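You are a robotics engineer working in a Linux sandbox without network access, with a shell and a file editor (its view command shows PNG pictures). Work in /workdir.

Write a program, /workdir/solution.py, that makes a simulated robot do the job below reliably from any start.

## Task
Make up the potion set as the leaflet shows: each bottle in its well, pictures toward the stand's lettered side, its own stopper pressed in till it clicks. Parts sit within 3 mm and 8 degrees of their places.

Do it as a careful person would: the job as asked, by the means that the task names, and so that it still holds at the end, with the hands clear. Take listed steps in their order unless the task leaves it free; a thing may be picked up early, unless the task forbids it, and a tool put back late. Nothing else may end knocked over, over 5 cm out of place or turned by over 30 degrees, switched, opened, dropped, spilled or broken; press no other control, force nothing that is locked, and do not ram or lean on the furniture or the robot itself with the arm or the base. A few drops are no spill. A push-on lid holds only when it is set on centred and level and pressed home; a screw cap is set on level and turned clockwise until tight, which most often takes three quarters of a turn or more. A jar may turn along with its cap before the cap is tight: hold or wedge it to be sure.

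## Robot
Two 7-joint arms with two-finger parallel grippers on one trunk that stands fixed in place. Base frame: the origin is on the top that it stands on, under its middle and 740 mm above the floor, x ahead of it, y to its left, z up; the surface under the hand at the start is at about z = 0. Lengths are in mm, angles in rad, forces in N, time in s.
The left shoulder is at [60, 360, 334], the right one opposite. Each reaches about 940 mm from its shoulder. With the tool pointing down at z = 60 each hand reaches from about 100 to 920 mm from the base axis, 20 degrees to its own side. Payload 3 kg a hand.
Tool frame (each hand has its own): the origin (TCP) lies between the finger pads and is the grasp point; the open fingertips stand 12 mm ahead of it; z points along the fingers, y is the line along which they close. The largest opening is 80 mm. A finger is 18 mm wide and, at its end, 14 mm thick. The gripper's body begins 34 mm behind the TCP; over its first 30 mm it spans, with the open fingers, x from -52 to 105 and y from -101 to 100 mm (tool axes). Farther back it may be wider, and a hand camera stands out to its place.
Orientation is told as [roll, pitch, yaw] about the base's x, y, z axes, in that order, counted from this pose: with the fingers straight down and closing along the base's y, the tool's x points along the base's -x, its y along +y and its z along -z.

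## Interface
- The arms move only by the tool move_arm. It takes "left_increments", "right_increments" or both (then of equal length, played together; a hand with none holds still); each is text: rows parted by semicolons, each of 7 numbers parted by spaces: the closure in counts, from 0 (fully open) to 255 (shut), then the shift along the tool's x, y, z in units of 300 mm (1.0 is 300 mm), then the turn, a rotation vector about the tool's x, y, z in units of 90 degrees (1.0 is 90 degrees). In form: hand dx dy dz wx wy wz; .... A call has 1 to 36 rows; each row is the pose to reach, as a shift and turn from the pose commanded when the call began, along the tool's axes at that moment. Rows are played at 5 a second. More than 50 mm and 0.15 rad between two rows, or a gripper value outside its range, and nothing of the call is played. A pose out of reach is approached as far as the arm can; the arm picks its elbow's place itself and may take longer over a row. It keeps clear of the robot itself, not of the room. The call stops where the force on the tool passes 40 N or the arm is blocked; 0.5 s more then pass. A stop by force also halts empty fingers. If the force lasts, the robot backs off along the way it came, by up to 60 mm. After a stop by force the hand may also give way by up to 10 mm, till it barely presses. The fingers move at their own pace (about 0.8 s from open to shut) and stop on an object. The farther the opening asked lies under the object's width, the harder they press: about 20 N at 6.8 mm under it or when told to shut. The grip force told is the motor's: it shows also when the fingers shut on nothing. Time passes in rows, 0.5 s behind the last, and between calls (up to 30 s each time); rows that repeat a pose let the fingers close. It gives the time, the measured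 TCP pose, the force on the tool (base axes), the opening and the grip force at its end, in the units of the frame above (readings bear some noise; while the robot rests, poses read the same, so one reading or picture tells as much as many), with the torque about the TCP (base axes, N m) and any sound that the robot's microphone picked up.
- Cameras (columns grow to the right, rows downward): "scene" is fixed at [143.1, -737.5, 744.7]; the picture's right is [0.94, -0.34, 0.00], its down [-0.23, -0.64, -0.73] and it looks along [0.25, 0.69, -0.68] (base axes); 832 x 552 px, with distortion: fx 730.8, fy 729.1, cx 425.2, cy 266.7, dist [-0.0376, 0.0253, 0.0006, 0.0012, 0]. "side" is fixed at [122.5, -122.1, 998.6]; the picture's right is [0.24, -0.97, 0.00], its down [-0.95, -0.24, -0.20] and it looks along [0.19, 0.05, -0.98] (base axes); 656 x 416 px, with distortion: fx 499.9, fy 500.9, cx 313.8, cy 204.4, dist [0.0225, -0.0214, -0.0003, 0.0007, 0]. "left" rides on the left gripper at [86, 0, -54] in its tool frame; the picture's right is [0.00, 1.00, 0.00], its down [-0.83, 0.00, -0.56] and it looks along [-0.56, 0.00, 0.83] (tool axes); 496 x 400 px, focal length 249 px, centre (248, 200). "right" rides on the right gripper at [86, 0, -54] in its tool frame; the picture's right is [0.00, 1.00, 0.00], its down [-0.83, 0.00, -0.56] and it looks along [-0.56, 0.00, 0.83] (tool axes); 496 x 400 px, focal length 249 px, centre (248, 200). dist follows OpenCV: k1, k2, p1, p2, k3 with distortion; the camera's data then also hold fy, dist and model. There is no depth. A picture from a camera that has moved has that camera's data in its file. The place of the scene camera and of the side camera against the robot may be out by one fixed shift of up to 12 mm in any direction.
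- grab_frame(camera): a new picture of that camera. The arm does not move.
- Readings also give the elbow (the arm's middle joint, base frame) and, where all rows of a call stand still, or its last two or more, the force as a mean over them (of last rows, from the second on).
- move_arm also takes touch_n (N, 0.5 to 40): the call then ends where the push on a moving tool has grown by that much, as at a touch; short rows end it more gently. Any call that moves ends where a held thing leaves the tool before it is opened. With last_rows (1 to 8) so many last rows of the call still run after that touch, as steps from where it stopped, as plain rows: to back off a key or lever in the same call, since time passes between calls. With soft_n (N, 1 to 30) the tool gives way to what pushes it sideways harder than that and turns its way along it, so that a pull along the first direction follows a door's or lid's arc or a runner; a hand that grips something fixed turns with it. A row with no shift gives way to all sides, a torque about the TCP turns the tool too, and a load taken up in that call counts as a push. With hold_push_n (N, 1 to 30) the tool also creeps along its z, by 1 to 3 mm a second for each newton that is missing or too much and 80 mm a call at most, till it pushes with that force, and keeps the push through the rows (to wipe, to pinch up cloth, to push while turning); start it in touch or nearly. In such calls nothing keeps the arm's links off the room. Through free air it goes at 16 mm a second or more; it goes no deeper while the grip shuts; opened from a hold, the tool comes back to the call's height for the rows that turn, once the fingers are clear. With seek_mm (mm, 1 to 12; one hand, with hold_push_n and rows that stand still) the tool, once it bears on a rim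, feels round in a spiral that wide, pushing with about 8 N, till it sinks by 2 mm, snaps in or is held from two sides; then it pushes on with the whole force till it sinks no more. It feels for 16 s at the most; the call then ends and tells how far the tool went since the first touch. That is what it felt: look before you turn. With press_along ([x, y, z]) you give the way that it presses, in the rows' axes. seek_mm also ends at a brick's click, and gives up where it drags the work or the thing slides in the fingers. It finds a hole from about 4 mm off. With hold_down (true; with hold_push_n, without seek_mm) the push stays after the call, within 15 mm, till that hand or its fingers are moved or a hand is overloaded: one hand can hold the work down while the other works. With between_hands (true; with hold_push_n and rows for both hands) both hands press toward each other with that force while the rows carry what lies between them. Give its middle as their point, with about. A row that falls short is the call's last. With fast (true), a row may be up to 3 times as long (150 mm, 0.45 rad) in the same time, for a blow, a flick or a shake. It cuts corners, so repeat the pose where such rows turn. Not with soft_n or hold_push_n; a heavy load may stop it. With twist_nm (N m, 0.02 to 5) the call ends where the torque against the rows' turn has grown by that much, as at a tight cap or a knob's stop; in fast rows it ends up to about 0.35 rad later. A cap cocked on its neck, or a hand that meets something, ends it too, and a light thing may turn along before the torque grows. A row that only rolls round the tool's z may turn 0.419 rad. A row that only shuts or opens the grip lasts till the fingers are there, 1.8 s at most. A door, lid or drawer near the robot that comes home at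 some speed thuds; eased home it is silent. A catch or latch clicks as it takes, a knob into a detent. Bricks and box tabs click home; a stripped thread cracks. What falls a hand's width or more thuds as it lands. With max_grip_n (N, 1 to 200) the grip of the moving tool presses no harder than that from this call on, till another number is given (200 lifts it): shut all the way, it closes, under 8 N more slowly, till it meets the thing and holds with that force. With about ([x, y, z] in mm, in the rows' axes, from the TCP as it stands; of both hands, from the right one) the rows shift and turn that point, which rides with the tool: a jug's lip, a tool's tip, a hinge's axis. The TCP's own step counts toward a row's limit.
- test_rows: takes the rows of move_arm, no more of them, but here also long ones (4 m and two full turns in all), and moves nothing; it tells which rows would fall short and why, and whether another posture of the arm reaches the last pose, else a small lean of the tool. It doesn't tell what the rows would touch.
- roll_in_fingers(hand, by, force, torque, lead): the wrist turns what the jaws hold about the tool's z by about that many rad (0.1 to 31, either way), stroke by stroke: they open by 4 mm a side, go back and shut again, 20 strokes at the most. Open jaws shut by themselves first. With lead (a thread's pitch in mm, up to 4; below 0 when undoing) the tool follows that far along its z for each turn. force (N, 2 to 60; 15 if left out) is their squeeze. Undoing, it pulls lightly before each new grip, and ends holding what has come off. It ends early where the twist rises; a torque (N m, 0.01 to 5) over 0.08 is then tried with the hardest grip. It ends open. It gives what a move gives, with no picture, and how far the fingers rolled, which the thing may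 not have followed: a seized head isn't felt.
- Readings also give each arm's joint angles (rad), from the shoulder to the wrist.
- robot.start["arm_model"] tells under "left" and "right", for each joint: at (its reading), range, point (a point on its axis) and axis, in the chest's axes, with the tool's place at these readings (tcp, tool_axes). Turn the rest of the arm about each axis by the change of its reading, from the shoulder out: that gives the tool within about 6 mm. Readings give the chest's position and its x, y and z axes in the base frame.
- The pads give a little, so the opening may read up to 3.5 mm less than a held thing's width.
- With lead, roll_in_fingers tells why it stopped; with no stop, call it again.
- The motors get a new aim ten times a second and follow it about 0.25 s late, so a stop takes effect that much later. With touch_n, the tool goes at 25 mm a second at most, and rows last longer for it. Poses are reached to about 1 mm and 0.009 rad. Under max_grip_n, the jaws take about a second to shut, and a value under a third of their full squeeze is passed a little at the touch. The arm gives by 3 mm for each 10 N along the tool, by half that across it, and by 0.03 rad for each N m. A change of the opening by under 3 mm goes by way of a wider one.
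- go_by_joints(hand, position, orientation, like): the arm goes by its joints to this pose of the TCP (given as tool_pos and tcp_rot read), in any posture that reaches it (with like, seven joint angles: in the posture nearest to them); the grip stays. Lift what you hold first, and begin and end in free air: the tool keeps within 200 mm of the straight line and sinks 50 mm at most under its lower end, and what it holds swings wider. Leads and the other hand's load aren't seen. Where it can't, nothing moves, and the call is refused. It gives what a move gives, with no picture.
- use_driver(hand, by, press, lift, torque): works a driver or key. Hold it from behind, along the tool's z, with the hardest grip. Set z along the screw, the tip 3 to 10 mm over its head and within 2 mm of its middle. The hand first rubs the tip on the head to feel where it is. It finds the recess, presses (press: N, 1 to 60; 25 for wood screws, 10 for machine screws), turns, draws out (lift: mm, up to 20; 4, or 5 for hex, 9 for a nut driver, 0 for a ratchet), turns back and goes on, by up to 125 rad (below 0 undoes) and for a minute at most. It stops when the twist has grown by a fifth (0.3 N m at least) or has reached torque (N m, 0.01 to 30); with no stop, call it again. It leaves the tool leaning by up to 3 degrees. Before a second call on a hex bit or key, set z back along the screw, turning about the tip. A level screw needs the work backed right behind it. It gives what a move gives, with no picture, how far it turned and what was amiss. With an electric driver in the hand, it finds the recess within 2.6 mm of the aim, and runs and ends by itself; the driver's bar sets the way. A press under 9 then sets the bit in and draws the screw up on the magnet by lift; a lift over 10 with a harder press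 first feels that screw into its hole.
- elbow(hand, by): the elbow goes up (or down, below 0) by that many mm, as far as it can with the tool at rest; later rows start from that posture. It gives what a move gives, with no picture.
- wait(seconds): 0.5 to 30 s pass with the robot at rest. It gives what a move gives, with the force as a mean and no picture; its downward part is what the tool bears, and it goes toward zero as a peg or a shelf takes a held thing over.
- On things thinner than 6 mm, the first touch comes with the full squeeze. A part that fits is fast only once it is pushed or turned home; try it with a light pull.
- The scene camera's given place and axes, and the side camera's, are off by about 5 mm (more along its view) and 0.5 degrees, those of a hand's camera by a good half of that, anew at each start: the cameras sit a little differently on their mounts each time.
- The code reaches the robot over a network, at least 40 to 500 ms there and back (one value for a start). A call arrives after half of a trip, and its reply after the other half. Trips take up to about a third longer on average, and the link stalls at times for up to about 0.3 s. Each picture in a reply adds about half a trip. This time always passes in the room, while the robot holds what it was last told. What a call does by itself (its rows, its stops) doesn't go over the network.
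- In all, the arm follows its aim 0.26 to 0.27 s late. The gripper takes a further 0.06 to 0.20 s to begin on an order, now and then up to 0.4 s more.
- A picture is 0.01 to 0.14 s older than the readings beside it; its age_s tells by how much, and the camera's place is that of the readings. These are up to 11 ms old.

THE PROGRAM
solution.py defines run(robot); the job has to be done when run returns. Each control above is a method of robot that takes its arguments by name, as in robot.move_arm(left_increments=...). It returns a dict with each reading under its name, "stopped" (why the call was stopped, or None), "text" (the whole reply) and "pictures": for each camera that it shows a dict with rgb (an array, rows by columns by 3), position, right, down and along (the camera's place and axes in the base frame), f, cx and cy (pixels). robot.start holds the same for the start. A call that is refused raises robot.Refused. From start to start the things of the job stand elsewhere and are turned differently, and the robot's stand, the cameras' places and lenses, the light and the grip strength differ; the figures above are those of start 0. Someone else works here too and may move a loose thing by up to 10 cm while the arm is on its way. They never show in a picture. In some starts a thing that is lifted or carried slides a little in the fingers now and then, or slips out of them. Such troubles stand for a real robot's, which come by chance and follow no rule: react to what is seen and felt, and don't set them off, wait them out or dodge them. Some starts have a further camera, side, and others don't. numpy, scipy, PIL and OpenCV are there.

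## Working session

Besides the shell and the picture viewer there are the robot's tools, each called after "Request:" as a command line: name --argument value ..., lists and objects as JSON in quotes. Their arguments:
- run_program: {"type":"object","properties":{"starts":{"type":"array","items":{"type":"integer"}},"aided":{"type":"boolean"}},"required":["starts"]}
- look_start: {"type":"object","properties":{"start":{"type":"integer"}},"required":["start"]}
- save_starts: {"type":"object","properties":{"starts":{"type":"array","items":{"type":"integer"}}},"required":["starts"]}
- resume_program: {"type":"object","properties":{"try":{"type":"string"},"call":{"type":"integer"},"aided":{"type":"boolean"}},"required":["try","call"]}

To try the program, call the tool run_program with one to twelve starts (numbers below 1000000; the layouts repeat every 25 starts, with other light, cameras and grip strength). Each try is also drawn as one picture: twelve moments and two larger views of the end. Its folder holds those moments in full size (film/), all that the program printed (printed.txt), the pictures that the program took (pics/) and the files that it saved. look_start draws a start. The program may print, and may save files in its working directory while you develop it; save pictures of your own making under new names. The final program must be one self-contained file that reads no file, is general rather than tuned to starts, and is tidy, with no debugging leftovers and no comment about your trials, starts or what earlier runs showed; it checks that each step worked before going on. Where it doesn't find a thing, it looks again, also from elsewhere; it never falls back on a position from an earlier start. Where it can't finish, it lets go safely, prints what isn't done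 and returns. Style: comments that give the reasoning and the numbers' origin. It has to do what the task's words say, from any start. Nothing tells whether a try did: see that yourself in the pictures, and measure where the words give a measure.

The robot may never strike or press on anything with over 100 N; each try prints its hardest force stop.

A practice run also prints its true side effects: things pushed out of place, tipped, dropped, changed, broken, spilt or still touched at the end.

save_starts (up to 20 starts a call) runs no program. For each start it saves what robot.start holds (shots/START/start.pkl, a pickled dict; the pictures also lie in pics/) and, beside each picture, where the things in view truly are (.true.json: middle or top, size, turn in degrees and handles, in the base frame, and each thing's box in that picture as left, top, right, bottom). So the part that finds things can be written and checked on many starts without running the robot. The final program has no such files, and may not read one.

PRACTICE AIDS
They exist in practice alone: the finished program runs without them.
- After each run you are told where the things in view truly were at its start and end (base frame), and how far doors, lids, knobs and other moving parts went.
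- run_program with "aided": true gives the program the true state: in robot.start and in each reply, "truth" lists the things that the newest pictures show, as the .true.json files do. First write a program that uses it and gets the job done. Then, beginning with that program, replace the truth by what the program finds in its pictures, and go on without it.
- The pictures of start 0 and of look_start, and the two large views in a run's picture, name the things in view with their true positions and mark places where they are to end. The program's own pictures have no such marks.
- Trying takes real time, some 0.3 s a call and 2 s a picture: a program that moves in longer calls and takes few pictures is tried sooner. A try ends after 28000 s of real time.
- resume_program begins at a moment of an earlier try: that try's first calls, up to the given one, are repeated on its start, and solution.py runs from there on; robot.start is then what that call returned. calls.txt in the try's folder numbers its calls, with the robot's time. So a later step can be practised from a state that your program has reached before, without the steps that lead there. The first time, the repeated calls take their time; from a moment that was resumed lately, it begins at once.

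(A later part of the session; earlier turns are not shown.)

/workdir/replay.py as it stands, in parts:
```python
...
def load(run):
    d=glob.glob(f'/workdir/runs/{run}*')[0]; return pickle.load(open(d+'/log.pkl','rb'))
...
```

```bash
cd /workdir && cat src_bak44/e_arm.py && cat src_bak44/f_plan.py
```

```text
# ------------------------------------------------------------------ the arms

class Setback(Exception):
    """A step did not go as it should; the job looks again and carries on."""


def tool_pose(position, yaw=0.0, pitch=0.0, roll=0.0):
    """Pitch above 0 raises the camera's side of the hand; at yaw 0 the camera looks along +x."""
    return frame(Rotation.from_euler('xyz', [roll, pitch, yaw]).as_matrix() * [-1, 1, -1], position)


def raised(pose, by):
    return shift(0, 0, by) @ pose


def hand_boxes(opening):
    """The hand as boxes in the tool frame: (least corner, greatest corner).  The first two are the fingertips."""
    inner = opening / 2
    fingers = [[(-half, inner, front), (half, inner + thick, back)]
               for half, thick, front, back in ((9, 14, -6, 12), (10, 20, -14, -6), (10.5, 26, -34, -14))]
    mirrored = [[(a[0], -b[1], a[2]), (b[0], -a[1], b[2])] for a, b in fingers]
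    return np.array([box for pair in zip(fingers, mirrored) for box in pair] + [
        [(-22, -101, -105), (22, 101, -34)],   # body
        [(-7, 40, -120), (7, 107, -68)],       # its cable
        [(-52, -18, -80), (-20, 18, -40)],     # the block behind it
        [(70, -16, -80), (106, 16, -42)],      # camera
        [(20, -16, -100), (100, 16, -68)],     # its strut
        [(-42, -90, -144), (42, -20, -106)],   # the last link's handle
        [(-48, -32, -250), (48, 32, -95)],     # the last link, as two crossed boxes
        [(-32, -48, -250), (32, 48, -95)]], float)


def balls(points, radius):
    """Obstacles are rows of x, y, z and a radius."""
    return np.c_[points, np.full(len(points), radius)]


def rod(a, b, radius):
    return balls(np.linspace(a, b, 2 + int(2 * length(np.subtract(b, a)) / radius)), radius)


def to_fence(middles, halves):
    """The gap between boxes or balls and the bounds of the arms' space: the table, and 240 mm beside the arms' bases.

    The room beyond is not looked at, and may have a lamp or a wall.
    """
    return (np.minimum(middles - [-260, -600, 0], [900, 680, 2000] - middles) - halves).min(-1)


def hand_clearance(poses, opening, obstacles, first_box=0):
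    """For each tool pose, the least gap between the hand and the obstacles or the table (counted up to 40 mm)."""
    poses, boxes = np.asarray(poses), hand_boxes(opening)
    middles, halves = boxes.mean(1), (boxes[:, 1] - boxes[:, 0]) / 2
    gaps = to_fence(apply_each(poses, middles), halves @ np.abs(poses[:, :3, :3]).transpose(0, 2, 1))
    # The table's height is known well, so the fingertips may come closer to it than to anything else.
    gaps = np.minimum(np.minimum(4 * gaps[:, :2].min(1), gaps[:, 2:].min(1)), 40)
    places, radii = obstacles[:, :3].T.copy(), obstacles[:, 3]
    within = np.add.outer([130, 162, 171], radii)  # 40 mm round all the boxes
    for i, pose in enumerate(poses):
        local = pose[:3, :3].T @ (places - pose[:3, 3:])
        near = np.all(np.abs(local - [[18], [0], [-119]]) < within, 0)
        if near.any():
            beyond = np.abs(local[:, None, near] - middles.T[:, first_box:, None]) - halves.T[:, first_box:, None]
            distance = np.sqrt((np.maximum(beyond, 0) ** 2).sum(0)) + np.minimum(beyond.max(0), 0)
            gaps[i] = min(gaps[i], (distance - radii[near]).min())
    return gaps


# The post between the arms: its foot, its neck, its bracket and its slanting pole.
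POST = np.vstack([balls(np.c_[CIRCLE * 39, np.full(len(CIRCLE), z)], 16) for z in (10, 30)]
                 + [rod((0, 0, 40), (0, 0, 75), 42), balls(lattice(np.arange(-110, 62, 19), [-15, 0, 15], [97]), 15),
                    rod((0, 0, 110), (-100, 0, 530), 30)])


class Arm:
    """One arm with its gripper and camera.  It moves along given poses; planning is the job's."""

    def __init__(self, robot, side):
        self.robot, self.side, self.reading = robot, side, robot.start
        self.sign = 1 if side == 'left' else -1
        model = robot.start['arm_model'][side]
        chest = frame(np.array(robot.start['chest axes']).T, robot.start['chest position'])
        self.zero, self.limits = np.array(model['at']), np.array(model['range'])
        self.points, self.axes = apply(chest, model['point']), np.array(model['axis']) @ chest[:3, :3].T
        self.zero_tool = chest @ frame(np.array(model['tool_axes']).T, model['tcp'])
        self.camera = Camera()
        self.order = 80.0     # the opening last asked for; 0 grips
        self.clicked = False  # set by the sound of a stopper going home
        # High enough for the other arm to work underneath, and over the table: beside it there may be a wall or a lamp.
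        self.park = tool_pose((300, 420 * self.sign, 570), -0.8 * self.sign)
        self.hub = tool_pose((360, 110 * self.sign, 240), -0.7 * self.sign)

    # ---- readings

    def ask(self, control, **arguments):
        """A sound is told in one reply only, so every call goes through here."""
        try:
            reply = getattr(self.robot, control)(**arguments)
        except self.robot.Refused as refusal:
            raise Setback(f'the robot refused {control}: {refusal}') from refusal
        self.clicked |= any(word in str(reply.get('heard')) for word in ('snap', 'click'))
        return reply

    @property
    def pose(self):
        roll, pitch, yaw = self.reading[self.side + '_tcp_rot']
        return tool_pose(self.reading[self.side + '_tool_pos'], yaw, pitch, roll)

    @property
    def opening(self):
        return self.reading[self.side + '_gripper_width']

    @property
    def push(self):
        """How hard the tool presses down."""
        return self.reading[self.side + '_wrist_force'][2]

    def look(self):
        picture = self.ask('grab_frame', camera=self.side)['pictures'][self.side]
        return View(self.camera, picture, self.opening)

    # ---- kinematics

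    def fold(self, pose):
        """A pose as radius and azimuth about the shoulder, height, wrist turn, pitch and roll.

        The wrist turn is the yaw less the azimuth; the last joint gives it 164
        degrees either way from a middle 45 degrees inward.  A straight line in
        these numbers keeps off both the arm's own base and that joint's ends.
        """
        offset = pose[:2, 3] - self.points[0, :2]
        roll, pitch, yaw = Rotation.from_matrix(pose[:3, :3] * [-1, 1, -1]).as_euler('xyz')
        middle = -self.sign * TURN / 8
        return np.array([length(offset), heading(offset), pose[2, 3],
                         middle + wrap(yaw - heading(offset) - middle), pitch, roll])

    def unfold(self, numbers):
        radius, azimuth, z, wrist, pitch, roll = numbers
        x, y = self.points[0, :2] + radius * np.array([np.cos(azimuth), np.sin(azimuth)])
        return tool_pose((x, y, z), azimuth + wrist, pitch, roll)

    def forward(self, joints):
        """For rows of joint angles: the tool's axes and place, and a point and the axis of each joint."""
        turn, move = np.tile(np.eye(3), (len(joints), 1, 1)), np.zeros((len(joints), 3))
        points, axes = [], []
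        for point, axis, angles in zip(self.points, self.axes, (joints - self.zero).T):
            points.append(turn @ point + move)
            axes.append(turn @ axis)
            turn = turn @ Rotation.from_rotvec(np.outer(angles, axis)).as_matrix()
            move = points[-1] - turn @ point
        return (turn @ self.zero_tool[:3, :3], turn @ self.zero_tool[:3, 3] + move,
                np.stack(points, 1), np.stack(axes, 1))

    def solve(self, poses):
        """Joint angles for these poses, elbow up, and how far each set stays from the joints' ends (rad)."""
        change = np.array([self.fold(pose) for pose in poses]) - self.fold(self.zero_tool)
        joints = np.tile(self.zero, (len(poses), 1))
        joints[:, 0] += change[:, 1] * np.sign(self.axes[0, 2])
        joints[:, 6] += change[:, 3] * np.sign(self.axes[6, 2])
        for _ in range(24):
            turn, tip, points, axes = self.forward(joints)
            miss = np.c_[(poses[:, :3, 3] - tip) / 300,
                         Rotation.from_matrix(poses[:, :3, :3] @ turn.transpose(0, 2, 1)).as_rotvec()]
            slopes = np.concatenate([np.cross(axes, tip[:, None] - points) / 300, axes], 2)
            damped = slopes.transpose(0, 2, 1) @ slopes + 0.003 * np.eye(6)
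            step = (slopes @ np.linalg.solve(damped, miss[..., None]))[..., 0]
            joints += step / np.maximum(1, np.abs(step).max(1, keepdims=True) / 0.25)
        spare = np.minimum(joints - self.limits[:, 0], self.limits[:, 1] - joints)
        spare[:, 3] = np.minimum(spare[:, 3], joints[:, 3] - 0.65)  # the elbow is straight at 0.47
        return joints, np.where(length(miss) < 0.01, spare.min(1), -1)

    def links(self, joints):
        """Balls round the forearm and the wrist, for rows of joint angles."""
        _, _, points, _ = self.forward(joints)
        elbow, wrist, last = points[:, 3], points[:, 5], points[:, 6]
        middles = np.stack([elbow + (wrist - elbow) * share for share in (0, 0.3, 0.55, 0.8, 1)] + [last], 1)
        return np.concatenate([middles, np.broadcast_to([[75], [70], [65], [75], [75], [60]], (len(joints), 6, 1))], 2)

    def base(self):
        """The column, the housing behind it and the edges of the foot plate."""
        x, y, z = self.points[0]
        rear = [rod((x - 95, y + side * aside, height), (x - 22, y + side * aside, height), radius)
                for side in (-1, 1) for aside, height, radius in ((32, 50, 52), (82, 3, 18))]
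        return np.vstack([rod((x, y, 0), (x, y, 50), 75), rod((x, y, 50), (x, y, z), 66), *rear])

    def parked_body(self):
        """The parked arm as the other one sees it; the last ball holds the hand with its camera."""
        joints = self.solve(self.park[None])[0]
        _, tip, points, axes = self.forward(joints)
        shoulder, across = points[0, 1], 70 * axes[0, 1]
        return np.vstack([self.base(), rod(shoulder - across, shoulder + across, 55), rod(shoulder, points[0, 3], 55),
                          balls(self.links(joints)[0, :, :3], 55), balls(tip + 80 * UP, 130)])

    # ---- moving

    def rows(self, start, poses):
        counts, turn, rows = round(255 * (1 - self.order / 80)), np.zeros(3), []
        for pose in poses:
            short = turn_between(start, pose)  # past half a turn, the way round has to stay the same
            turn = min(short, short - TURN * unit(short), key=lambda way: length(way - turn))
            step = np.r_[(inverse(start) @ pose)[:3, 3] / 300, turn / (TURN / 4)]
            rows.append(f'{counts} ' + ' '.join(f'{value:.6f}' for value in step))
        return {self.side + '_increments': '; '.join(rows)}

    def reached(self, poses):
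        """How many of these poses in a row the robot's own check lets the tool pass through."""
        try:
            short = re.search(r'fall short: row (\d+)', self.ask('test_rows', **self.rows(self.pose, poses))['text'])
        except Setback:
            return 0
        return int(short[1]) - 1 if short else len(poses)

    def is_at(self, pose):
        return length(self.pose[:3, 3] - pose[:3, 3]) < 6 and length(turn_between(self.pose, pose)) < 0.04

    def play(self, poses, start=None, **options):
        """Go through these poses, 0.2 s each.  Gives why the robot stopped, or None.

        Rows count from the commanded pose, which friction keeps a few mm from
        the true one; counting them from the measured pose takes that offset out.
        """
        start = self.pose if start is None else start
        for first in range(0, len(poses), 36):
            batch = poses[first:first + 36]
            self.reading = self.ask('move_arm', **self.rows(start, batch), **options)
            if self.reading['stopped']:
                return self.reading['stopped']
            start = batch[-1]
        return None

    def slide(self, goal, step=15.0, start=None, **options):
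        """A straight move in steps of at most so many mm."""
        start = self.pose if start is None else start
        move = step_between(start, goal)
        count = 1 + int(max(length(move[:3]) / step, length(move[3:]) / 0.1))
        return self.play([start @ nudge(move * k / count) for k in range(1, count + 1)], start, **options)

    def rise(self, by, step, **options):
        return self.slide(raised(self.pose, by), step, **options)

    @property
    def twisted(self):
        """The robot picks the elbow's place, and over many moves it winds the upper arm toward its stops."""
        return abs(self.reading[self.side + '_joint angles'][2]) > 1.2

    def swing(self, pose):
        """Go by the joints to a pose in free air, into the posture with the elbow on top."""
        roll, pitch, yaw = Rotation.from_matrix(pose[:3, :3] * [-1, 1, -1]).as_euler('xyz')
        with suppress(Setback):
            self.reading = self.ask('go_by_joints', hand=self.side, position=pose[:3, 3].tolist(),
                                    orientation=[roll, pitch, yaw], like=self.solve(pose[None])[0][0].tolist())

    def set_opening(self, opening):
        self.order = float(np.clip(opening, 0, 80))
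        self.play([self.pose] * 2)

    def sweep(self, start, goal, step):
        """Poses from start to goal round the shoulder, easing in and out; step is the longest in mm."""
        a, b = self.fold(start), self.fold(goal)
        way = length(np.array([b[0] - a[0], (b[1] - a[1]) * max(a[0], b[0]), b[2] - a[2]]))
        angle = length(np.array([b[1] - a[1] + b[3] - a[3], b[4] - a[4], b[5] - a[5]]))
        rows = max(way / step, angle / (0.0033 * step))
        count = int(np.ceil(rows)) + 2 if rows > 0.01 else 0
        speeds = np.minimum(np.minimum(np.arange(count) + 1, count - np.arange(count)), 3)
        return [self.unfold(a + (b - a) * share) for share in np.cumsum(speeds) / max(speeds.sum(), 1)]


# ------------------------------------------------------------------ planning

FINGER_GAP = 5.0  # room on each side of a part when the fingers go round it


@dataclass(eq=False)
class Grasp:
    tool: np.ndarray  # in the part's frame
    width: float
    cost: float


def clears_hand(kind, tool):
    """Whether the part stays off the hand's body, which is all boxes from the seventh on."""
    midair = shift(300, 0, 500)
    return hand_clearance([midair @ tool], 80, balls(apply(midair, kind.skin), 0), 6)[0] > 4


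@lru_cache(maxsize=None)
def grasps_of(kind):
    """All ways to take a part: the pads close across its axis, and the hand may lean about the line between them.

    The fingertips stand 12 mm ahead of the TCP, so the TCP is held back from the axis where the table is near.
    """
    anyhow = np.arange(24) * TURN / 24
    if kind.is_bottle:
        # The faces guide a bottle best.  The lip, which lets it turn and from which a short slide drops it, is
        # for when they can't be got at, and the edges between them for when it lies on one of them.
        edges = {'orange': rad(range(0, 360, 60)), 'red': rad([0, 180])}.get(kind.colour, ())
        holds = [(41, 4, kind.flats or anyhow, 0), (68, 4.5, anyhow, 10), (41, 4, edges, 5)]
    elif kind.colour == 'cyan':  # the crystal tapers, so it is held by its collar
        holds = [(16, 8, anyhow, 0), (17, 4, anyhow, 1)]
    elif kind.colour == 'white':  # a ball turns freely between the pads, unless they reach its collar too
        holds = [(24, back, anyhow, cost) for back, cost in ((3.4, 0), (7, 1.5))]
    else:
        holds = [(kind.mark, back, anyhow, cost) for back, cost in ((-1, 0), (4, 0.5), (7, 2))]
    grasps, most = [], 110 if kind.is_bottle else 160  # a stopper that is head down is taken from its cork's side
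    for height, back, directions, cost in holds:
        near = kind.corners if not kind.is_bottle or height < 50 else kind.pieces[2].corners
        for lean in range(-most, most + 1, 10):
            tools = [tool_pose((0, 0, height), direction - TURN / 4, rad(lean)) @ shift(0, 0, -back)
                     for direction in directions]
            if tools and clears_hand(kind, tools[0]):
                # A camera that is raised sees less of the part's foot.
                total = cost + (lean / (22 if lean > 0 else 30)) ** 2
                grasps += [Grasp(tool, round(np.ptp(near @ tool[:3, 1])), total) for tool in tools]
    return grasps


def skew_grasps(kind, pose):
    """Ways to take a fallen part at any angle to its axis, which do for getting it out of a tight place.

    Where its middle can't be got at, an end may be: a bottle's foot, shoulder or neck, or a stopper's collar.
    """
    heights, grasps = (kind.mark, 10, 45, 62) if kind.is_bottle else (kind.mark, 13), []
    for height, yaw, pitch in lattice(heights, np.arange(24) * TURN / 24, rad(np.arange(-30, 51, 10))):
        point = apply(pose, [0, 0, height])
        # The fingertips' lowest edge stays 3 mm above the table.
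        back = max(3, 12 + (3 + 9 * abs(np.sin(pitch)) - point[2]) / np.cos(pitch))
        tool = inverse(pose) @ tool_pose(point, yaw, pitch) @ shift(0, 0, -back)
        x, y, _ = apply(inverse(tool), kind.skin).T
        y = y[np.abs(x) < 14]
        tool = tool @ shift(0, (y.min() + y.max()) / 2, 0)
        if np.ptp(y) < 64 and clears_hand(kind, tool):
            skew = np.arcsin(min(1, abs(tool[2, 1])))
            cost = 10 + 5 * skew + (pitch / 0.5) ** 2 + 4 * (height != kind.mark)
            grasps.append(Grasp(tool, 8 * np.ceil(np.ptp(y) / 8), cost))
    return grasps


def discomfort(arm, poses, opening, obstacles, least=2.0):
    """A cost for each tool pose that grows near obstacles and the joints' ends; infinite where it can't be."""
    cost = np.full(len(poses), np.inf)
    index = np.flatnonzero((poses[:, 2, 2] < -0.25) & (np.abs(poses[:, 2, 1]) < 0.2))  # fingers down and level
    if len(index):
        joints, spare = arm.solve(poses[index])
        # By swinging its elbow the robot gets a little past the ends that this model sees.
        index, joints, spare = (values[spare > -0.08] for values in (index, joints, spare))
    if len(index):
        links = link_clearance(arm, joints, obstacles)
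        gaps = np.minimum(hand_clearance(poses[index], opening, obstacles), links)
        # The robot's own check may object to links that come within 50 mm of the post or the other arm.
        crowding = 3 * ramp(gaps, least + 12, least) ** 2 + 0.5 * ramp(gaps, 40, 0) + 2.5 * ramp(links, 55, 5)
        strain = 3 * ramp(spare, 0.4, 0.06) ** 2 + 6 * ramp(spare, 0.06, -0.08)
        cost[index] = np.where(gaps > least, crowding + strain, np.inf)
    return cost


def link_clearance(arm, joints, obstacles):
    links = arm.links(joints)
    gaps = to_fence(links[..., :3], links[..., 3:])
    for radius in np.unique(obstacles[:, 3]):
        distance = cKDTree(obstacles[obstacles[:, 3] == radius, :3]).query(links[..., :3], distance_upper_bound=250)[0]
        gaps = np.minimum(gaps, distance - radius - links[..., 3])
    return gaps.min(1)


def hidden(poses, point, behind=POST):
    """For each tool pose, from 0 to 1: how far these balls hide a point from the camera."""
    eyes = (poses @ HAND_CAMERA)[:, None, :3, 3]
    ways = point - eyes
    along = np.clip(((behind[:, :3] - eyes) * ways).sum(2) / length(ways) ** 2, 0, 1)
    return ramp((length(eyes + along[..., None] * ways - behind[:, :3]) - behind[:, 3]).min(1), 15, -5)


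def routes(arm, start, goal, opening, obstacles, load=None, leeway=2.5):
    """Clear ways from start to goal, the plainest first: straight up, round the shoulder, straight down.

    load is the held part's skin in the tool frame.  It is carried low, so that it has not far to fall;
    but where there is room, the way runs and ends higher by as much as it can slide down between the
    pads.  An empty hand passes above the tallest part (115 mm).
    """
    step = 44 if load is None else 34
    sags = [0] if load is None else [max(0, (load @ goal[2, :3]).max()), 0]
    tree = cKDTree(obstacles[obstacles[:, 3] < 15, :3])  # the things on the table, without the robot's own parts
    known = {}

    def room(poses):
        gaps = hand_clearance(poses, opening, obstacles)
        if load is None:
            return gaps
        skins = apply_each(poses, load)
        posts = length(skins[:, ::4, None] - POST[:, :3]) - POST[:, 3]
        return np.min([gaps, tree.query(skins, distance_upper_bound=40)[0].min(1), skins[..., 2].min(1) - 5,
                       posts.min((1, 2)) + 5], 0)

    # Near its ends a way need not be freer than they are, less the leeway.
    ends = np.array([start, goal])
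    at_ends, for_links = room(ends) - leeway, min(0, link_clearance(arm, arm.solve(ends)[0], obstacles).min() - leeway)

    def is_clear(a, b):
        key = np.round([a, b], 3).tobytes()
        if key not in known:
            poses = np.array(arm.sweep(a, b, 20) + [b])
            needed = np.minimum(13, (at_ends + 0.25 * length(poses[:, None, :2, 3] - ends[:, :2, 3])).min(1))
            known[key] = (np.all(room(poses) >= needed)
                          and link_clearance(arm, arm.solve(poses[::-2])[0], obstacles).min() >= for_links)
        return known[key]

    def exits(pose, z):
        """Straight up to this height; or, out of a tight place, toward the hub after, while or before rising."""
        aside = shift(*70 * unit((arm.hub - pose)[:3, 3] * [1, 1, 0])) @ pose
        above, beside, level = (raised(p, max(0, z - p[2, 3]))
                                for p in (pose, aside, arm.unfold(arm.fold(aside) * [1, 1, 1, 1, 0, 0])))
        return [[above], [above, beside], [level], [aside, beside]]

    lowest = max(min(start[2, 3], goal[2, 3]), 150 if load is None else 0)
    plans = [(0, 0)] + [pair for way in (1, 2, 3) for pair in ((way, 0), (0, way), (way, way))]
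    for (out, back), by_hub in product(plans, (False, True)):
        for z in lowest + np.array([0, 20, 40, 65, 95, 135, 190, 260]):
            first, last = [start] + exits(start, z)[out], exits(goal, z)[back][::-1] + [goal]
            corners = first + by_hub * [raised(arm.hub, z - arm.hub[2, 3])] + last
            if all(is_clear(a, b) for part in (first, last, corners) for a, b in pairwise(part)):
                for sag in sags:
                    legs = list(pairwise([start] + [raised(corner, sag) for corner in corners[1:]]))
                    if all(is_clear(a, b) for a, b in legs):
                        # The arm follows 0.26 s late and cuts corners, so each leg eases to a halt.
                        yield [pose for a, b in legs for pose in arm.sweep(a, b, step)] + [raised(goal, sag)]
                break


def thinned(poses, most=30):
    """Fewer poses of the same way, for the robot's own check."""
    return [poses[i] for i in np.unique(np.linspace(0, len(poses) - 1, min(most, 2 + len(poses) // 3)).astype(int))]


def viewpoints(point, distances=(190, 250), elevations=(42, 55, 70)):
    """Tool poses from which the camera has this point clear of the fingers."""
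    poses = []
    for distance, elevation, azimuth, aside in lattice(distances, rad(elevations), np.arange(24) * TURN / 24,
                                                       rad([-25, 0, 25])):
        eye = point + distance * np.array([np.cos(azimuth) * np.cos(elevation), np.sin(azimuth) * np.cos(elevation),
                                           np.sin(elevation)])
        # With the fingers straight down the camera looks 56 degrees below level.
        pose = tool_pose(eye, azimuth + np.pi + aside, elevation - rad(56 + 7))
        poses.append(pose @ shift(*-HAND_CAMERA[:3, 3]))
    return np.array(poses)
```

```bash
cd /workdir && wc -l runs/044_start9010/calls.txt && head -5 runs/044_start9010/calls.txt | cut -c1-300 && grep -v test_rows runs/044_start9010/calls.txt | cut -c1-110 | awk 'NR>30' | grep -v grab_frame | sed -n 1,10p; grep -l "blocked" runs/0[34]*/printed.txt; grep -h "blocked" runs/0[34]*/printed.txt | cut -c1-160
```

```text
624 runs/044_start9010/calls.txt
1 1.2 s move_arm
2 2.5 s move_arm
3 2.7 s test_rows
4 2.9 s test_rows
5 5.6 s move_arm
59 55.9 s move_arm
63 59.9 s move_arm
67 67.2 s move_arm
68 68.7 s go_by_joints
69 71.0 s go_by_joints
70 73.3 s go_by_joints
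73 76.9 s move_arm
77 81.1 s move_arm
81 87.8 s move_arm
85 121.2 s move_arm
runs/044_start9010/printed.txt
Setback: the left arm stopped: stopped in row 29 (left hand): the arm was blocked (arm near the robot's body); the commanded pose is now the measured one.
```

View /workdir/runs/044_start9010/film.png

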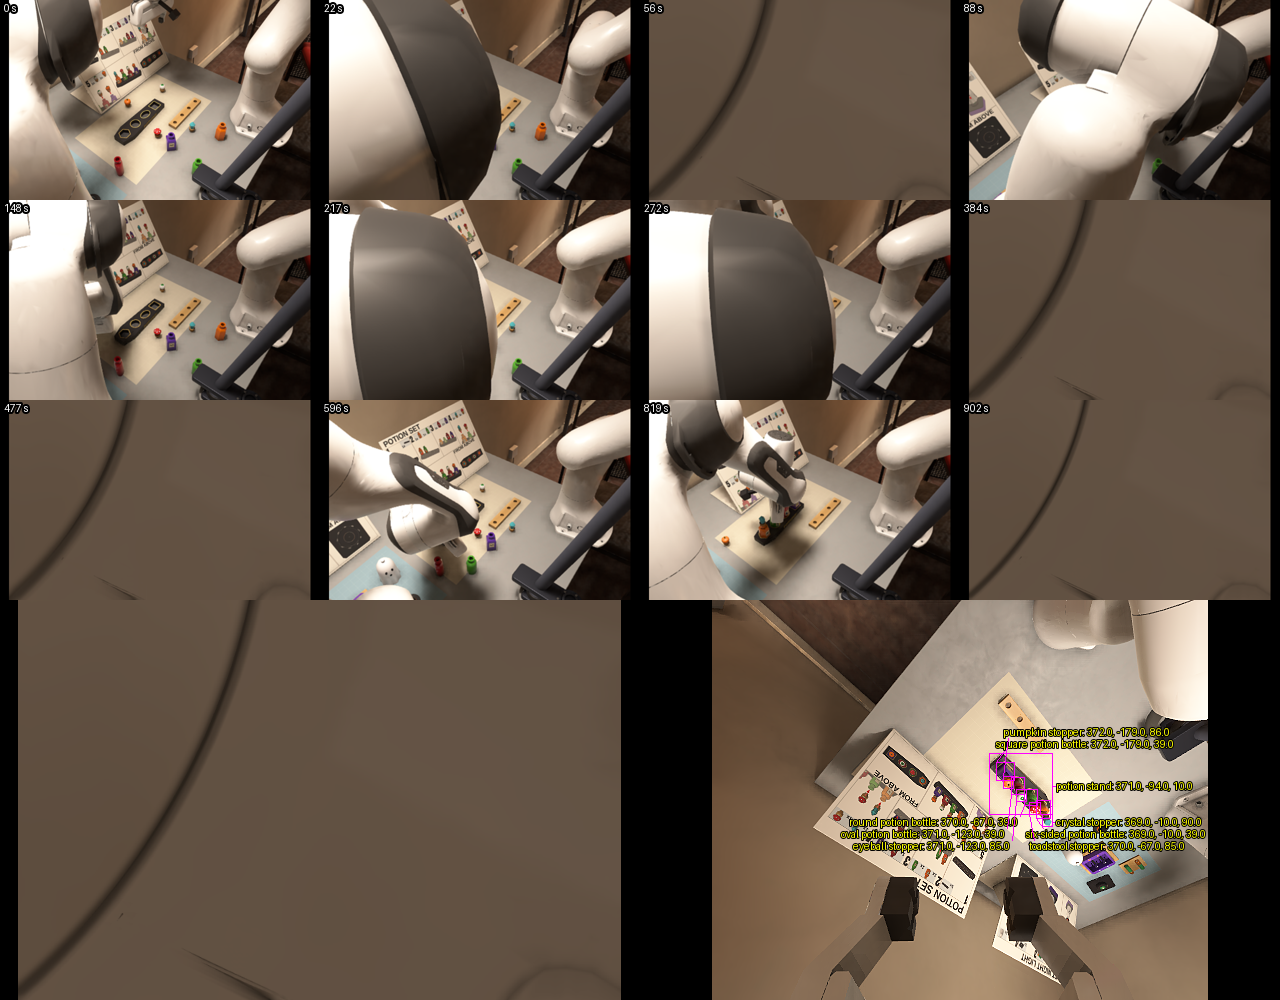

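```bash
cd /workdir && ls runs/044_start9010/pics | head -6; ls runs/044_start9010/pics | wc -l; ls runs/044_start9010/film; python3 - <<'E'
import json,glob,os
for f in sorted(glob.glob('runs/044_start9010/pics/*left.json')):
    d=json.load(open(f))
    if f.endswith('true.json'): continue
    print(os.path.basename(f)[:3], [round(v) for v in d['position']], [round(v,1) for v in d['along']], end=' | ')
E
cat build.sh
```

```text
000_left.json
000_left.png
000_right.json
000_right.png
000_scene.json
000_scene.png
310
00_0s.png
01_22s.png
02_56s.png
03_88s.png
04_148s.png
05_217s.png
06_272s.png
07_384s.png
08_477s.png
09_596s.png
10_819s.png
11_902s.png
000 [452, 24, 336] [0.6, -0.0, -0.8] | 011 [300, 269, 381] [0.6, 0.0, -0.8] | 016 [301, 71, 380] [0.6, -0.0, -0.8] | 021 [262, 31, 340] [0.0, -0.0, -1.0] | 025 [169, 121, 331] [-0.1, 0.0, -1.0] | 030 [260, 230, 339] [-0.0, -0.0, -1.0] | 086 [368, -19, 237] [-0.2, -0.4, -0.9] | 091 [490, -218, 174] [-0.8, 0.3, -0.6] | 096 [202, -141, 174] [0.8, -0.1, -0.6] | 101 [370, -153, 117] [0.7, 0.2, -0.7] | 103 [369, -154, 111] [0.7, 0.2, -0.7] | 106 [368, -153, 77] [0.7, 0.2, -0.7] | 108 [368, -154, 63] [0.7, 0.2, -0.7] | 111 [370, -154, 84] [0.7, 0.2, -0.7] | 118 [516, 25, 93] [-0.5, 0.5, -0.7] | 127 [492, 21, 246] [-0.4, 0.3, -0.9] | 132 [539, 245, 182] [-0.7, -0.5, -0.6] | 140 [-20, -139, 161] [0.7, -0.4, -0.6] | 144 [177, -145, 121] [-0.6, -0.5, -0.6] | 147 [178, -144, 113] [-0.6, -0.5, -0.6] | 149 [177, -145, 81] [-0.6, -0.5, -0.6] | 151 [179, -146, 66] [-0.6, -0.5, -0.6] | 154 [179, -146, 86] [-0.6, -0.5, -0.6] | 159 [454, -62, 124] [-0.7, 0.4, -0.6] | 161 [455, -62, 94] [-0.7, 0.4, -0.6] | 163 [454, -62, 91] [-0.7, 0.4, -0.6] | 169 [454, -61, 124] [-0.7, 0.4, -0.6] | 178 [225, -12, 166] [0.7, -0.3, -0.6] | 190 [34, -76, 213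] [0.5, 0.0, -0.9] | 204 [130, -181, 164] [-0.5, 0.6, -0.6] | 212 [48, -46, 192] [0.1, -0.0, -1.0] | 214 [46, -48, 181] [0.1, 0.0, -1.0] | 217 [44, -46, 148] [0.1, -0.0, -1.0] | 219 [47, -46, 134] [0.1, -0.0, -1.0] | 222 [47, -46, 155] [0.1, 0.0, -1.0] | 230 [301, 272, 382] [0.6, -0.0, -0.8] | 235 [298, 70, 379] [0.6, 0.0, -0.8] | 239 [261, 30, 341] [-0.0, -0.0, -1.0] | 243 [170, 122, 329] [-0.1, 0.0, -1.0] | 247 [259, 229, 340] [-0.0, -0.0, -1.0] | 348 [300, 270, 381] [0.6, -0.0, -0.8] | 352 [298, 70, 380] [0.6, -0.0, -0.8] | 357 [260, 31, 339] [0.0, 0.0, -1.0] | 361 [170, 120, 332] [-0.1, -0.0, -1.0] | 365 [261, 230, 339] [-0.0, 0.0, -1.0] | 420 [196, 55, 175] [0.2, -0.2, -1.0] | 422 [193, 54, 165] [0.2, -0.2, -1.0] | 424 [194, 54, 134] [0.2, -0.2, -1.0] | 426 [196, 54, 119] [0.2, -0.2, -1.0] | 430 [196, 54, 155] [0.2, -0.2, -1.0] | 434 [299, -22, 71] [-0.8, 0.5, -0.3] | 442 [280, -89, 234] [-0.6, 0.4, -0.7] | 446 [169, 102, 260] [0.0, -0.5, -0.9] | 451 [308, 133, 164] [-0.3, -0.8, -0.6] | 459 [281, 7, 168] [-0.4, 0.1, -0.9] | 461 [281, 8, 160] [-0.4, 0.1, -0.9] | 463 [280, 7, 128] [-0.4, 0.1, -0.9] | 465 [280, 6, 112] [-0.4, 0.1, -0.9] | 468 [280, 7, 132] [-0.4, 0.1, -0.9] | 473 [328, -5, 172] [0.2, -0.4, -0.9] | 475 [328, -6, 142] [0.2, -0.3, -0.9] | 477 [327, -4, 137] [0.2, -0.4, -0.9] | 482 [329, -5, 170] [0.2, -0.4, -0.9] | 486 [224, -65, 167] [0.7, -0.4, -0.6] | 536 [256, -32, 180] [-0.2, -0.2, -1.0] | 538 [259, -32, 172] [-0.2, -0.2, -1.0] | 540 [258, -32, 139] [-0.2, -0.2, -1.0] | 542 [257, -32, 126] [-0.2, -0.2, -1.0] | 545 [257, -32, 145] [-0.2, -0.2, -1.0] | 549 [368, -120, 185] [0.0, -0.2, -1.0] | 552 [367, -119, 154] [0.0, -0.2, -1.0] | 554 [368, -120, 150] [0.0, -0.2, -1.0] | 559 [368, -118, 186] [0.0, -0.2, -1.0] | 563 [227, -180, 166] [0.7, -0.3, -0.6]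 | 567 [282, -165, 134] [-0.6, -0.1, -0.8] | 569 [282, -174, 125] [-0.6, -0.0, -0.8] | 571 [284, -177, 92] [-0.6, -0.0, -0.8] | 573 [283, -178, 78] [-0.6, 0.0, -0.8] | 576 [284, -178, 98] [-0.6, 0.0, -0.8] | 581 [451, -11, 192] [-0.6, -0.0, -0.8] | 583 [452, -12, 159] [-0.6, -0.0, -0.8] | 585 [453, -10, 156] [-0.6, -0.0, -0.8] | 593 [350, -65, 156] [-0.4, -0.1, -0.9] | 595 [351, -65, 150] [-0.4, -0.1, -0.9] | 597 [351, -65, 117] [-0.4, -0.1, -0.9] | 599 [350, -65, 102] [-0.4, -0.1, -0.9] | 602 [351, -64, 122] [-0.4, -0.1, -0.9] | 606 [416, -13, 196] [-0.3, -0.3, -0.9] | 608 [416, -14, 186] [-0.3, -0.3, -0.9] | 610 [417, -12, 183] [-0.3, -0.3, -0.9] | 621 [442, -210, 151] [-0.2, -0.4, -0.9] | 623 [443, -211, 143] [-0.2, -0.4, -0.9] | 625 [444, -212, 111] [-0.2, -0.4, -0.9] | 627 [443, -210, 96] [-0.2, -0.4, -0.9] | 630 [444, -210, 115] [-0.2, -0.4, -0.9] | 634 [405, -58, 197] [-0.2, -0.4, -0.9] | 636 [406, -59, 179] [-0.2, -0.4, -0.9] | 638 [407, -55, 175] [-0.2, -0.4, -0.9] | 647 [517, 23, 124] [-0.5, 0.5, -0.7] | 649 [517, 22, 115] [-0.5, 0.5, -0.7] | 651 [518, 22, 82] [-0.5, 0.5, -0.7] | 653 [517, 22, 70] [-0.5, 0.5, -0.7] | 656 [517, 22, 90] [-0.5, 0.5, -0.7] | 660 [420, -262, 167] [-0.4, 0.6, -0.7] | 662 [420, -259, 151] [-0.4, 0.6, -0.7] | 664 [422, -260, 148] [-0.4, 0.6, -0.7] | #!/bin/bash
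cd /workdir; cat src/[a-z]_*.py > solution.py; [ "$1" = final ] || cat wrap.py >> solution.py; python3 -c "import ast;ast.parse(open('solution.py').read())" && wc -l solution.py
```

```bash
cd /workdir && ls runs/044_start9010/pics | grep png | sed -n 38,52p | tr '\n' ' '; echo; awk '$4=="grab_frame"{n++} {print $0, n}' runs/044_start9010/calls.txt | sed -n 225,325p | awk '{printf "%s:%s:%s:%s  ", $1,$2,substr($4,1,4),$5}'
```

```text
169_left.png 178_left.png 190_left.png 204_left.png 212_left.png 214_left.png 217_left.png 219_left.png 222_left.png 230_left.png 235_left.png 239_left.png 243_left.png 247_left.png 258_right.png 
225:288.9:go_b:47  226:289.1:test:47  227:289.3:test:47  228:291.7:move:47  229:291.9:grab:48  230:292.2:test:48  231:292.3:test:48  232:294.8:move:48  233:295.0:grab:49  234:295.2:test:49  235:295.4:test:49  236:297.7:move:49  237:297.8:grab:50  238:298.1:test:50  239:298.3:test:50  240:300.2:move:50  241:300.4:grab:51  242:300.6:test:51  243:300.8:test:51  244:303.1:move:51  245:303.2:grab:52  246:323.7:test:52  247:323.8:test:52  248:327.1:move:52  249:327.3:grab:53  250:327.8:test:53  251:327.9:test:53  252:331.4:move:53  253:331.5:grab:54  254:333.1:test:54  255:333.3:test:54  256:337.4:move:54  257:337.5:grab:55  258:339.4:test:55  259:339.6:test:55  260:345.8:move:55  261:346.0:grab:56  262:354.7:test:56  263:354.8:test:56  264:359.3:move:56  265:359.5:grab:57  266:360.6:move:57  267:360.8:grab:58  268:363.4:move:58  269:363.5:grab:59  270:365.1:move:59  271:365.2:grab:60  272:367.0:move:60  273:368.9:move:60  274:369.0:grab:61  275:369.9:test:61  276:370.0:test:61  277:376.5:move:61  278:376.7:grab:62  279:378.5:move:62  280:380.6:move:62  281:381.9:move:62  282:383.7:move:62  283:384.2:test:62  284:384.4:test:62  285:386.7:move:62  286:386.8:grab:63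  287:387.3:test:63  288:387.4:test:63  289:391.1:move:63  290:391.2:grab:64  291:392.7:test:64  292:392.8:test:64  293:399.3:move:64  294:399.5:grab:65  295:401.5:test:65  296:401.7:test:65  297:407.0:move:65  298:407.1:grab:66  299:417.8:test:66  300:418.0:test:66  301:422.9:move:66  302:425.1:go_b:66  303:427.4:go_b:66  304:429.7:go_b:66  305:430.4:test:66  306:430.5:test:66  307:437.9:move:66  308:438.8:move:66  309:439.1:test:66  310:439.2:test:66  311:446.7:move:66  312:446.9:grab:67  313:447.2:test:67  314:447.4:test:67  315:449.8:move:67  316:450.0:grab:68  317:450.2:test:68  318:450.4:test:68  319:452.7:move:68  320:452.9:grab:69  321:453.2:test:69  322:453.4:test:69  323:455.5:move:69  324:455.6:grab:70  325:455.9:test:70  
```

```bash
cd /workdir && cat > solution.py <<'E'
def run(robot):
    print(robot.start['text'][:1500])
    robot.grab_frame(camera='right')
    robot.grab_frame(camera='left')
E
```

```text
(no output)
```

Request:
resume_program --try "044_start9010" --call 307

```text
start 9010: the program ran to its end; ended at 438 s after 2 calls; force stops 0; side effects: none; picture: runs/051_start9010/film.png
truly, at the start (base frame, mm): potion stand middle [368.0, -98.0, 10.0], turned -89.0 degrees; round potion bottle middle [92.0, -46.0, 35.0], turned -14.0 degrees; square potion bottle middle [214.0, -76.0, 35.0], turned -136.0 degrees; six-sided potion bottle middle [103.0, -213.0, 35.0], turned -18.0 degrees; oval potion bottle middle [287.0, 94.0, 35.0], turned 138.0 degrees; toadstool stopper middle [278.0, -85.0, 20.0], turned -1.0 degrees; pumpkin stopper middle [461.0, -129.0, 21.0], turned -78.0 degrees; crystal stopper middle [197.0, -178.0, 25.0], turned 0.0 degrees; eyeball stopper middle [406.0, -277.0, 20.0],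 turned 56.0 degrees; leaflet middle [601.0, -245.0, 133.0], turned -91.0 degrees; ghost shade middle [396.0, 203.0, 48.0], turned -100.0 degrees; leaflet middle [645.0, 333.0, 133.0], turned -90.0 degrees; witch hat middle [281.0, 218.0, 23.0], turned -90.0 degrees; night light base middle [361.0, 333.0, 15.0], turned -90.0 degrees
truly, at the end (base frame, mm): potion stand middle [367.0, -97.0, 10.0], turned -89.0 degrees; round potion bottle middle [210.0, 38.0, 16.0], turned 45.0 degrees; square potion bottle middle [214.0, -76.0, 35.0], turned -136.0 degrees; six-sided potion bottle middle [366.0, -13.0, 39.0], turned -89.0 degrees; oval potion bottle middle [287.0, 94.0, 35.0], turned 138.0 degrees; toadstool stopper middle [278.0, -85.0, 20.0], turned -1.0 degrees; pumpkin stopper middle [450.0, 89.0, 21.0], turned 42.0 degrees; crystal stopper middle [197.0, -178.0, 25.0], turned 0.0 degrees; eyeball stopper middle [406.0, -277.0, 20.0], turned 56.0 degrees; witch hat middle [281.0, 218.0, 23.0], turned -90.0 degrees; ghost shade middle [396.0, 203.0, 48.0], turned -100.0 degrees; night light base middle [361.0, 333.0, 15.0], turned -90.0 degrees
t: 437.9
left_tool_pos: [242.7, 77.4, 138.8]
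left_tcp_rot: [-0.004, 0.136, 2.349]
left_wrist_force: [0.6, -0.5, -0.1]
left_moment: [0.0, 0.0, 0.04]
left_gripper_width: 29.6
left_grip_force: 0.0
left_joint angles: [1.833, -0.37, -1.059, 2.937, -0.937, 0.405, -2.278]
left_elbow: [150.1, 414.5, 642.1]
right_tool_pos: [299.8, -419.8, 569.8]
right_tcp_rot: [0.002, 0.004, 0.803]
right_wrist_force: [-0.2, -0.2, -0.3]
right_moment: [-0.01, -0.01, -0.01]
right_gripper_width: 42.3
right_grip_force: 0.0
right_joint angles: [-0.278, -0.878, 0.017, 2.19, 0.01, 1.833, -1.066]
right_elbow: [-122.7, -305.8, 599.6]
left joints allow a turn about the tool's z of: [1.047, -5.76]
chest position: [-0.1, -0.0, 333.8]
chest axes: [[1.0, 0.0, 0.0], [0.0, 1.0, 0.0], [0.0, 0.0, 1.0]]
stops so far: 1
stopped in row 29 (left hand): the arm was blocked (arm near the robot's body); the commanded pose is now the measured one
```

```bash
cd /workdir && cp final_v4.py solution.py && ls runs | tail -1 && ls runs/051*/pics
```

```text
051_start9010
345_right.json
345_right.png
346_left.json
346_left.png
```

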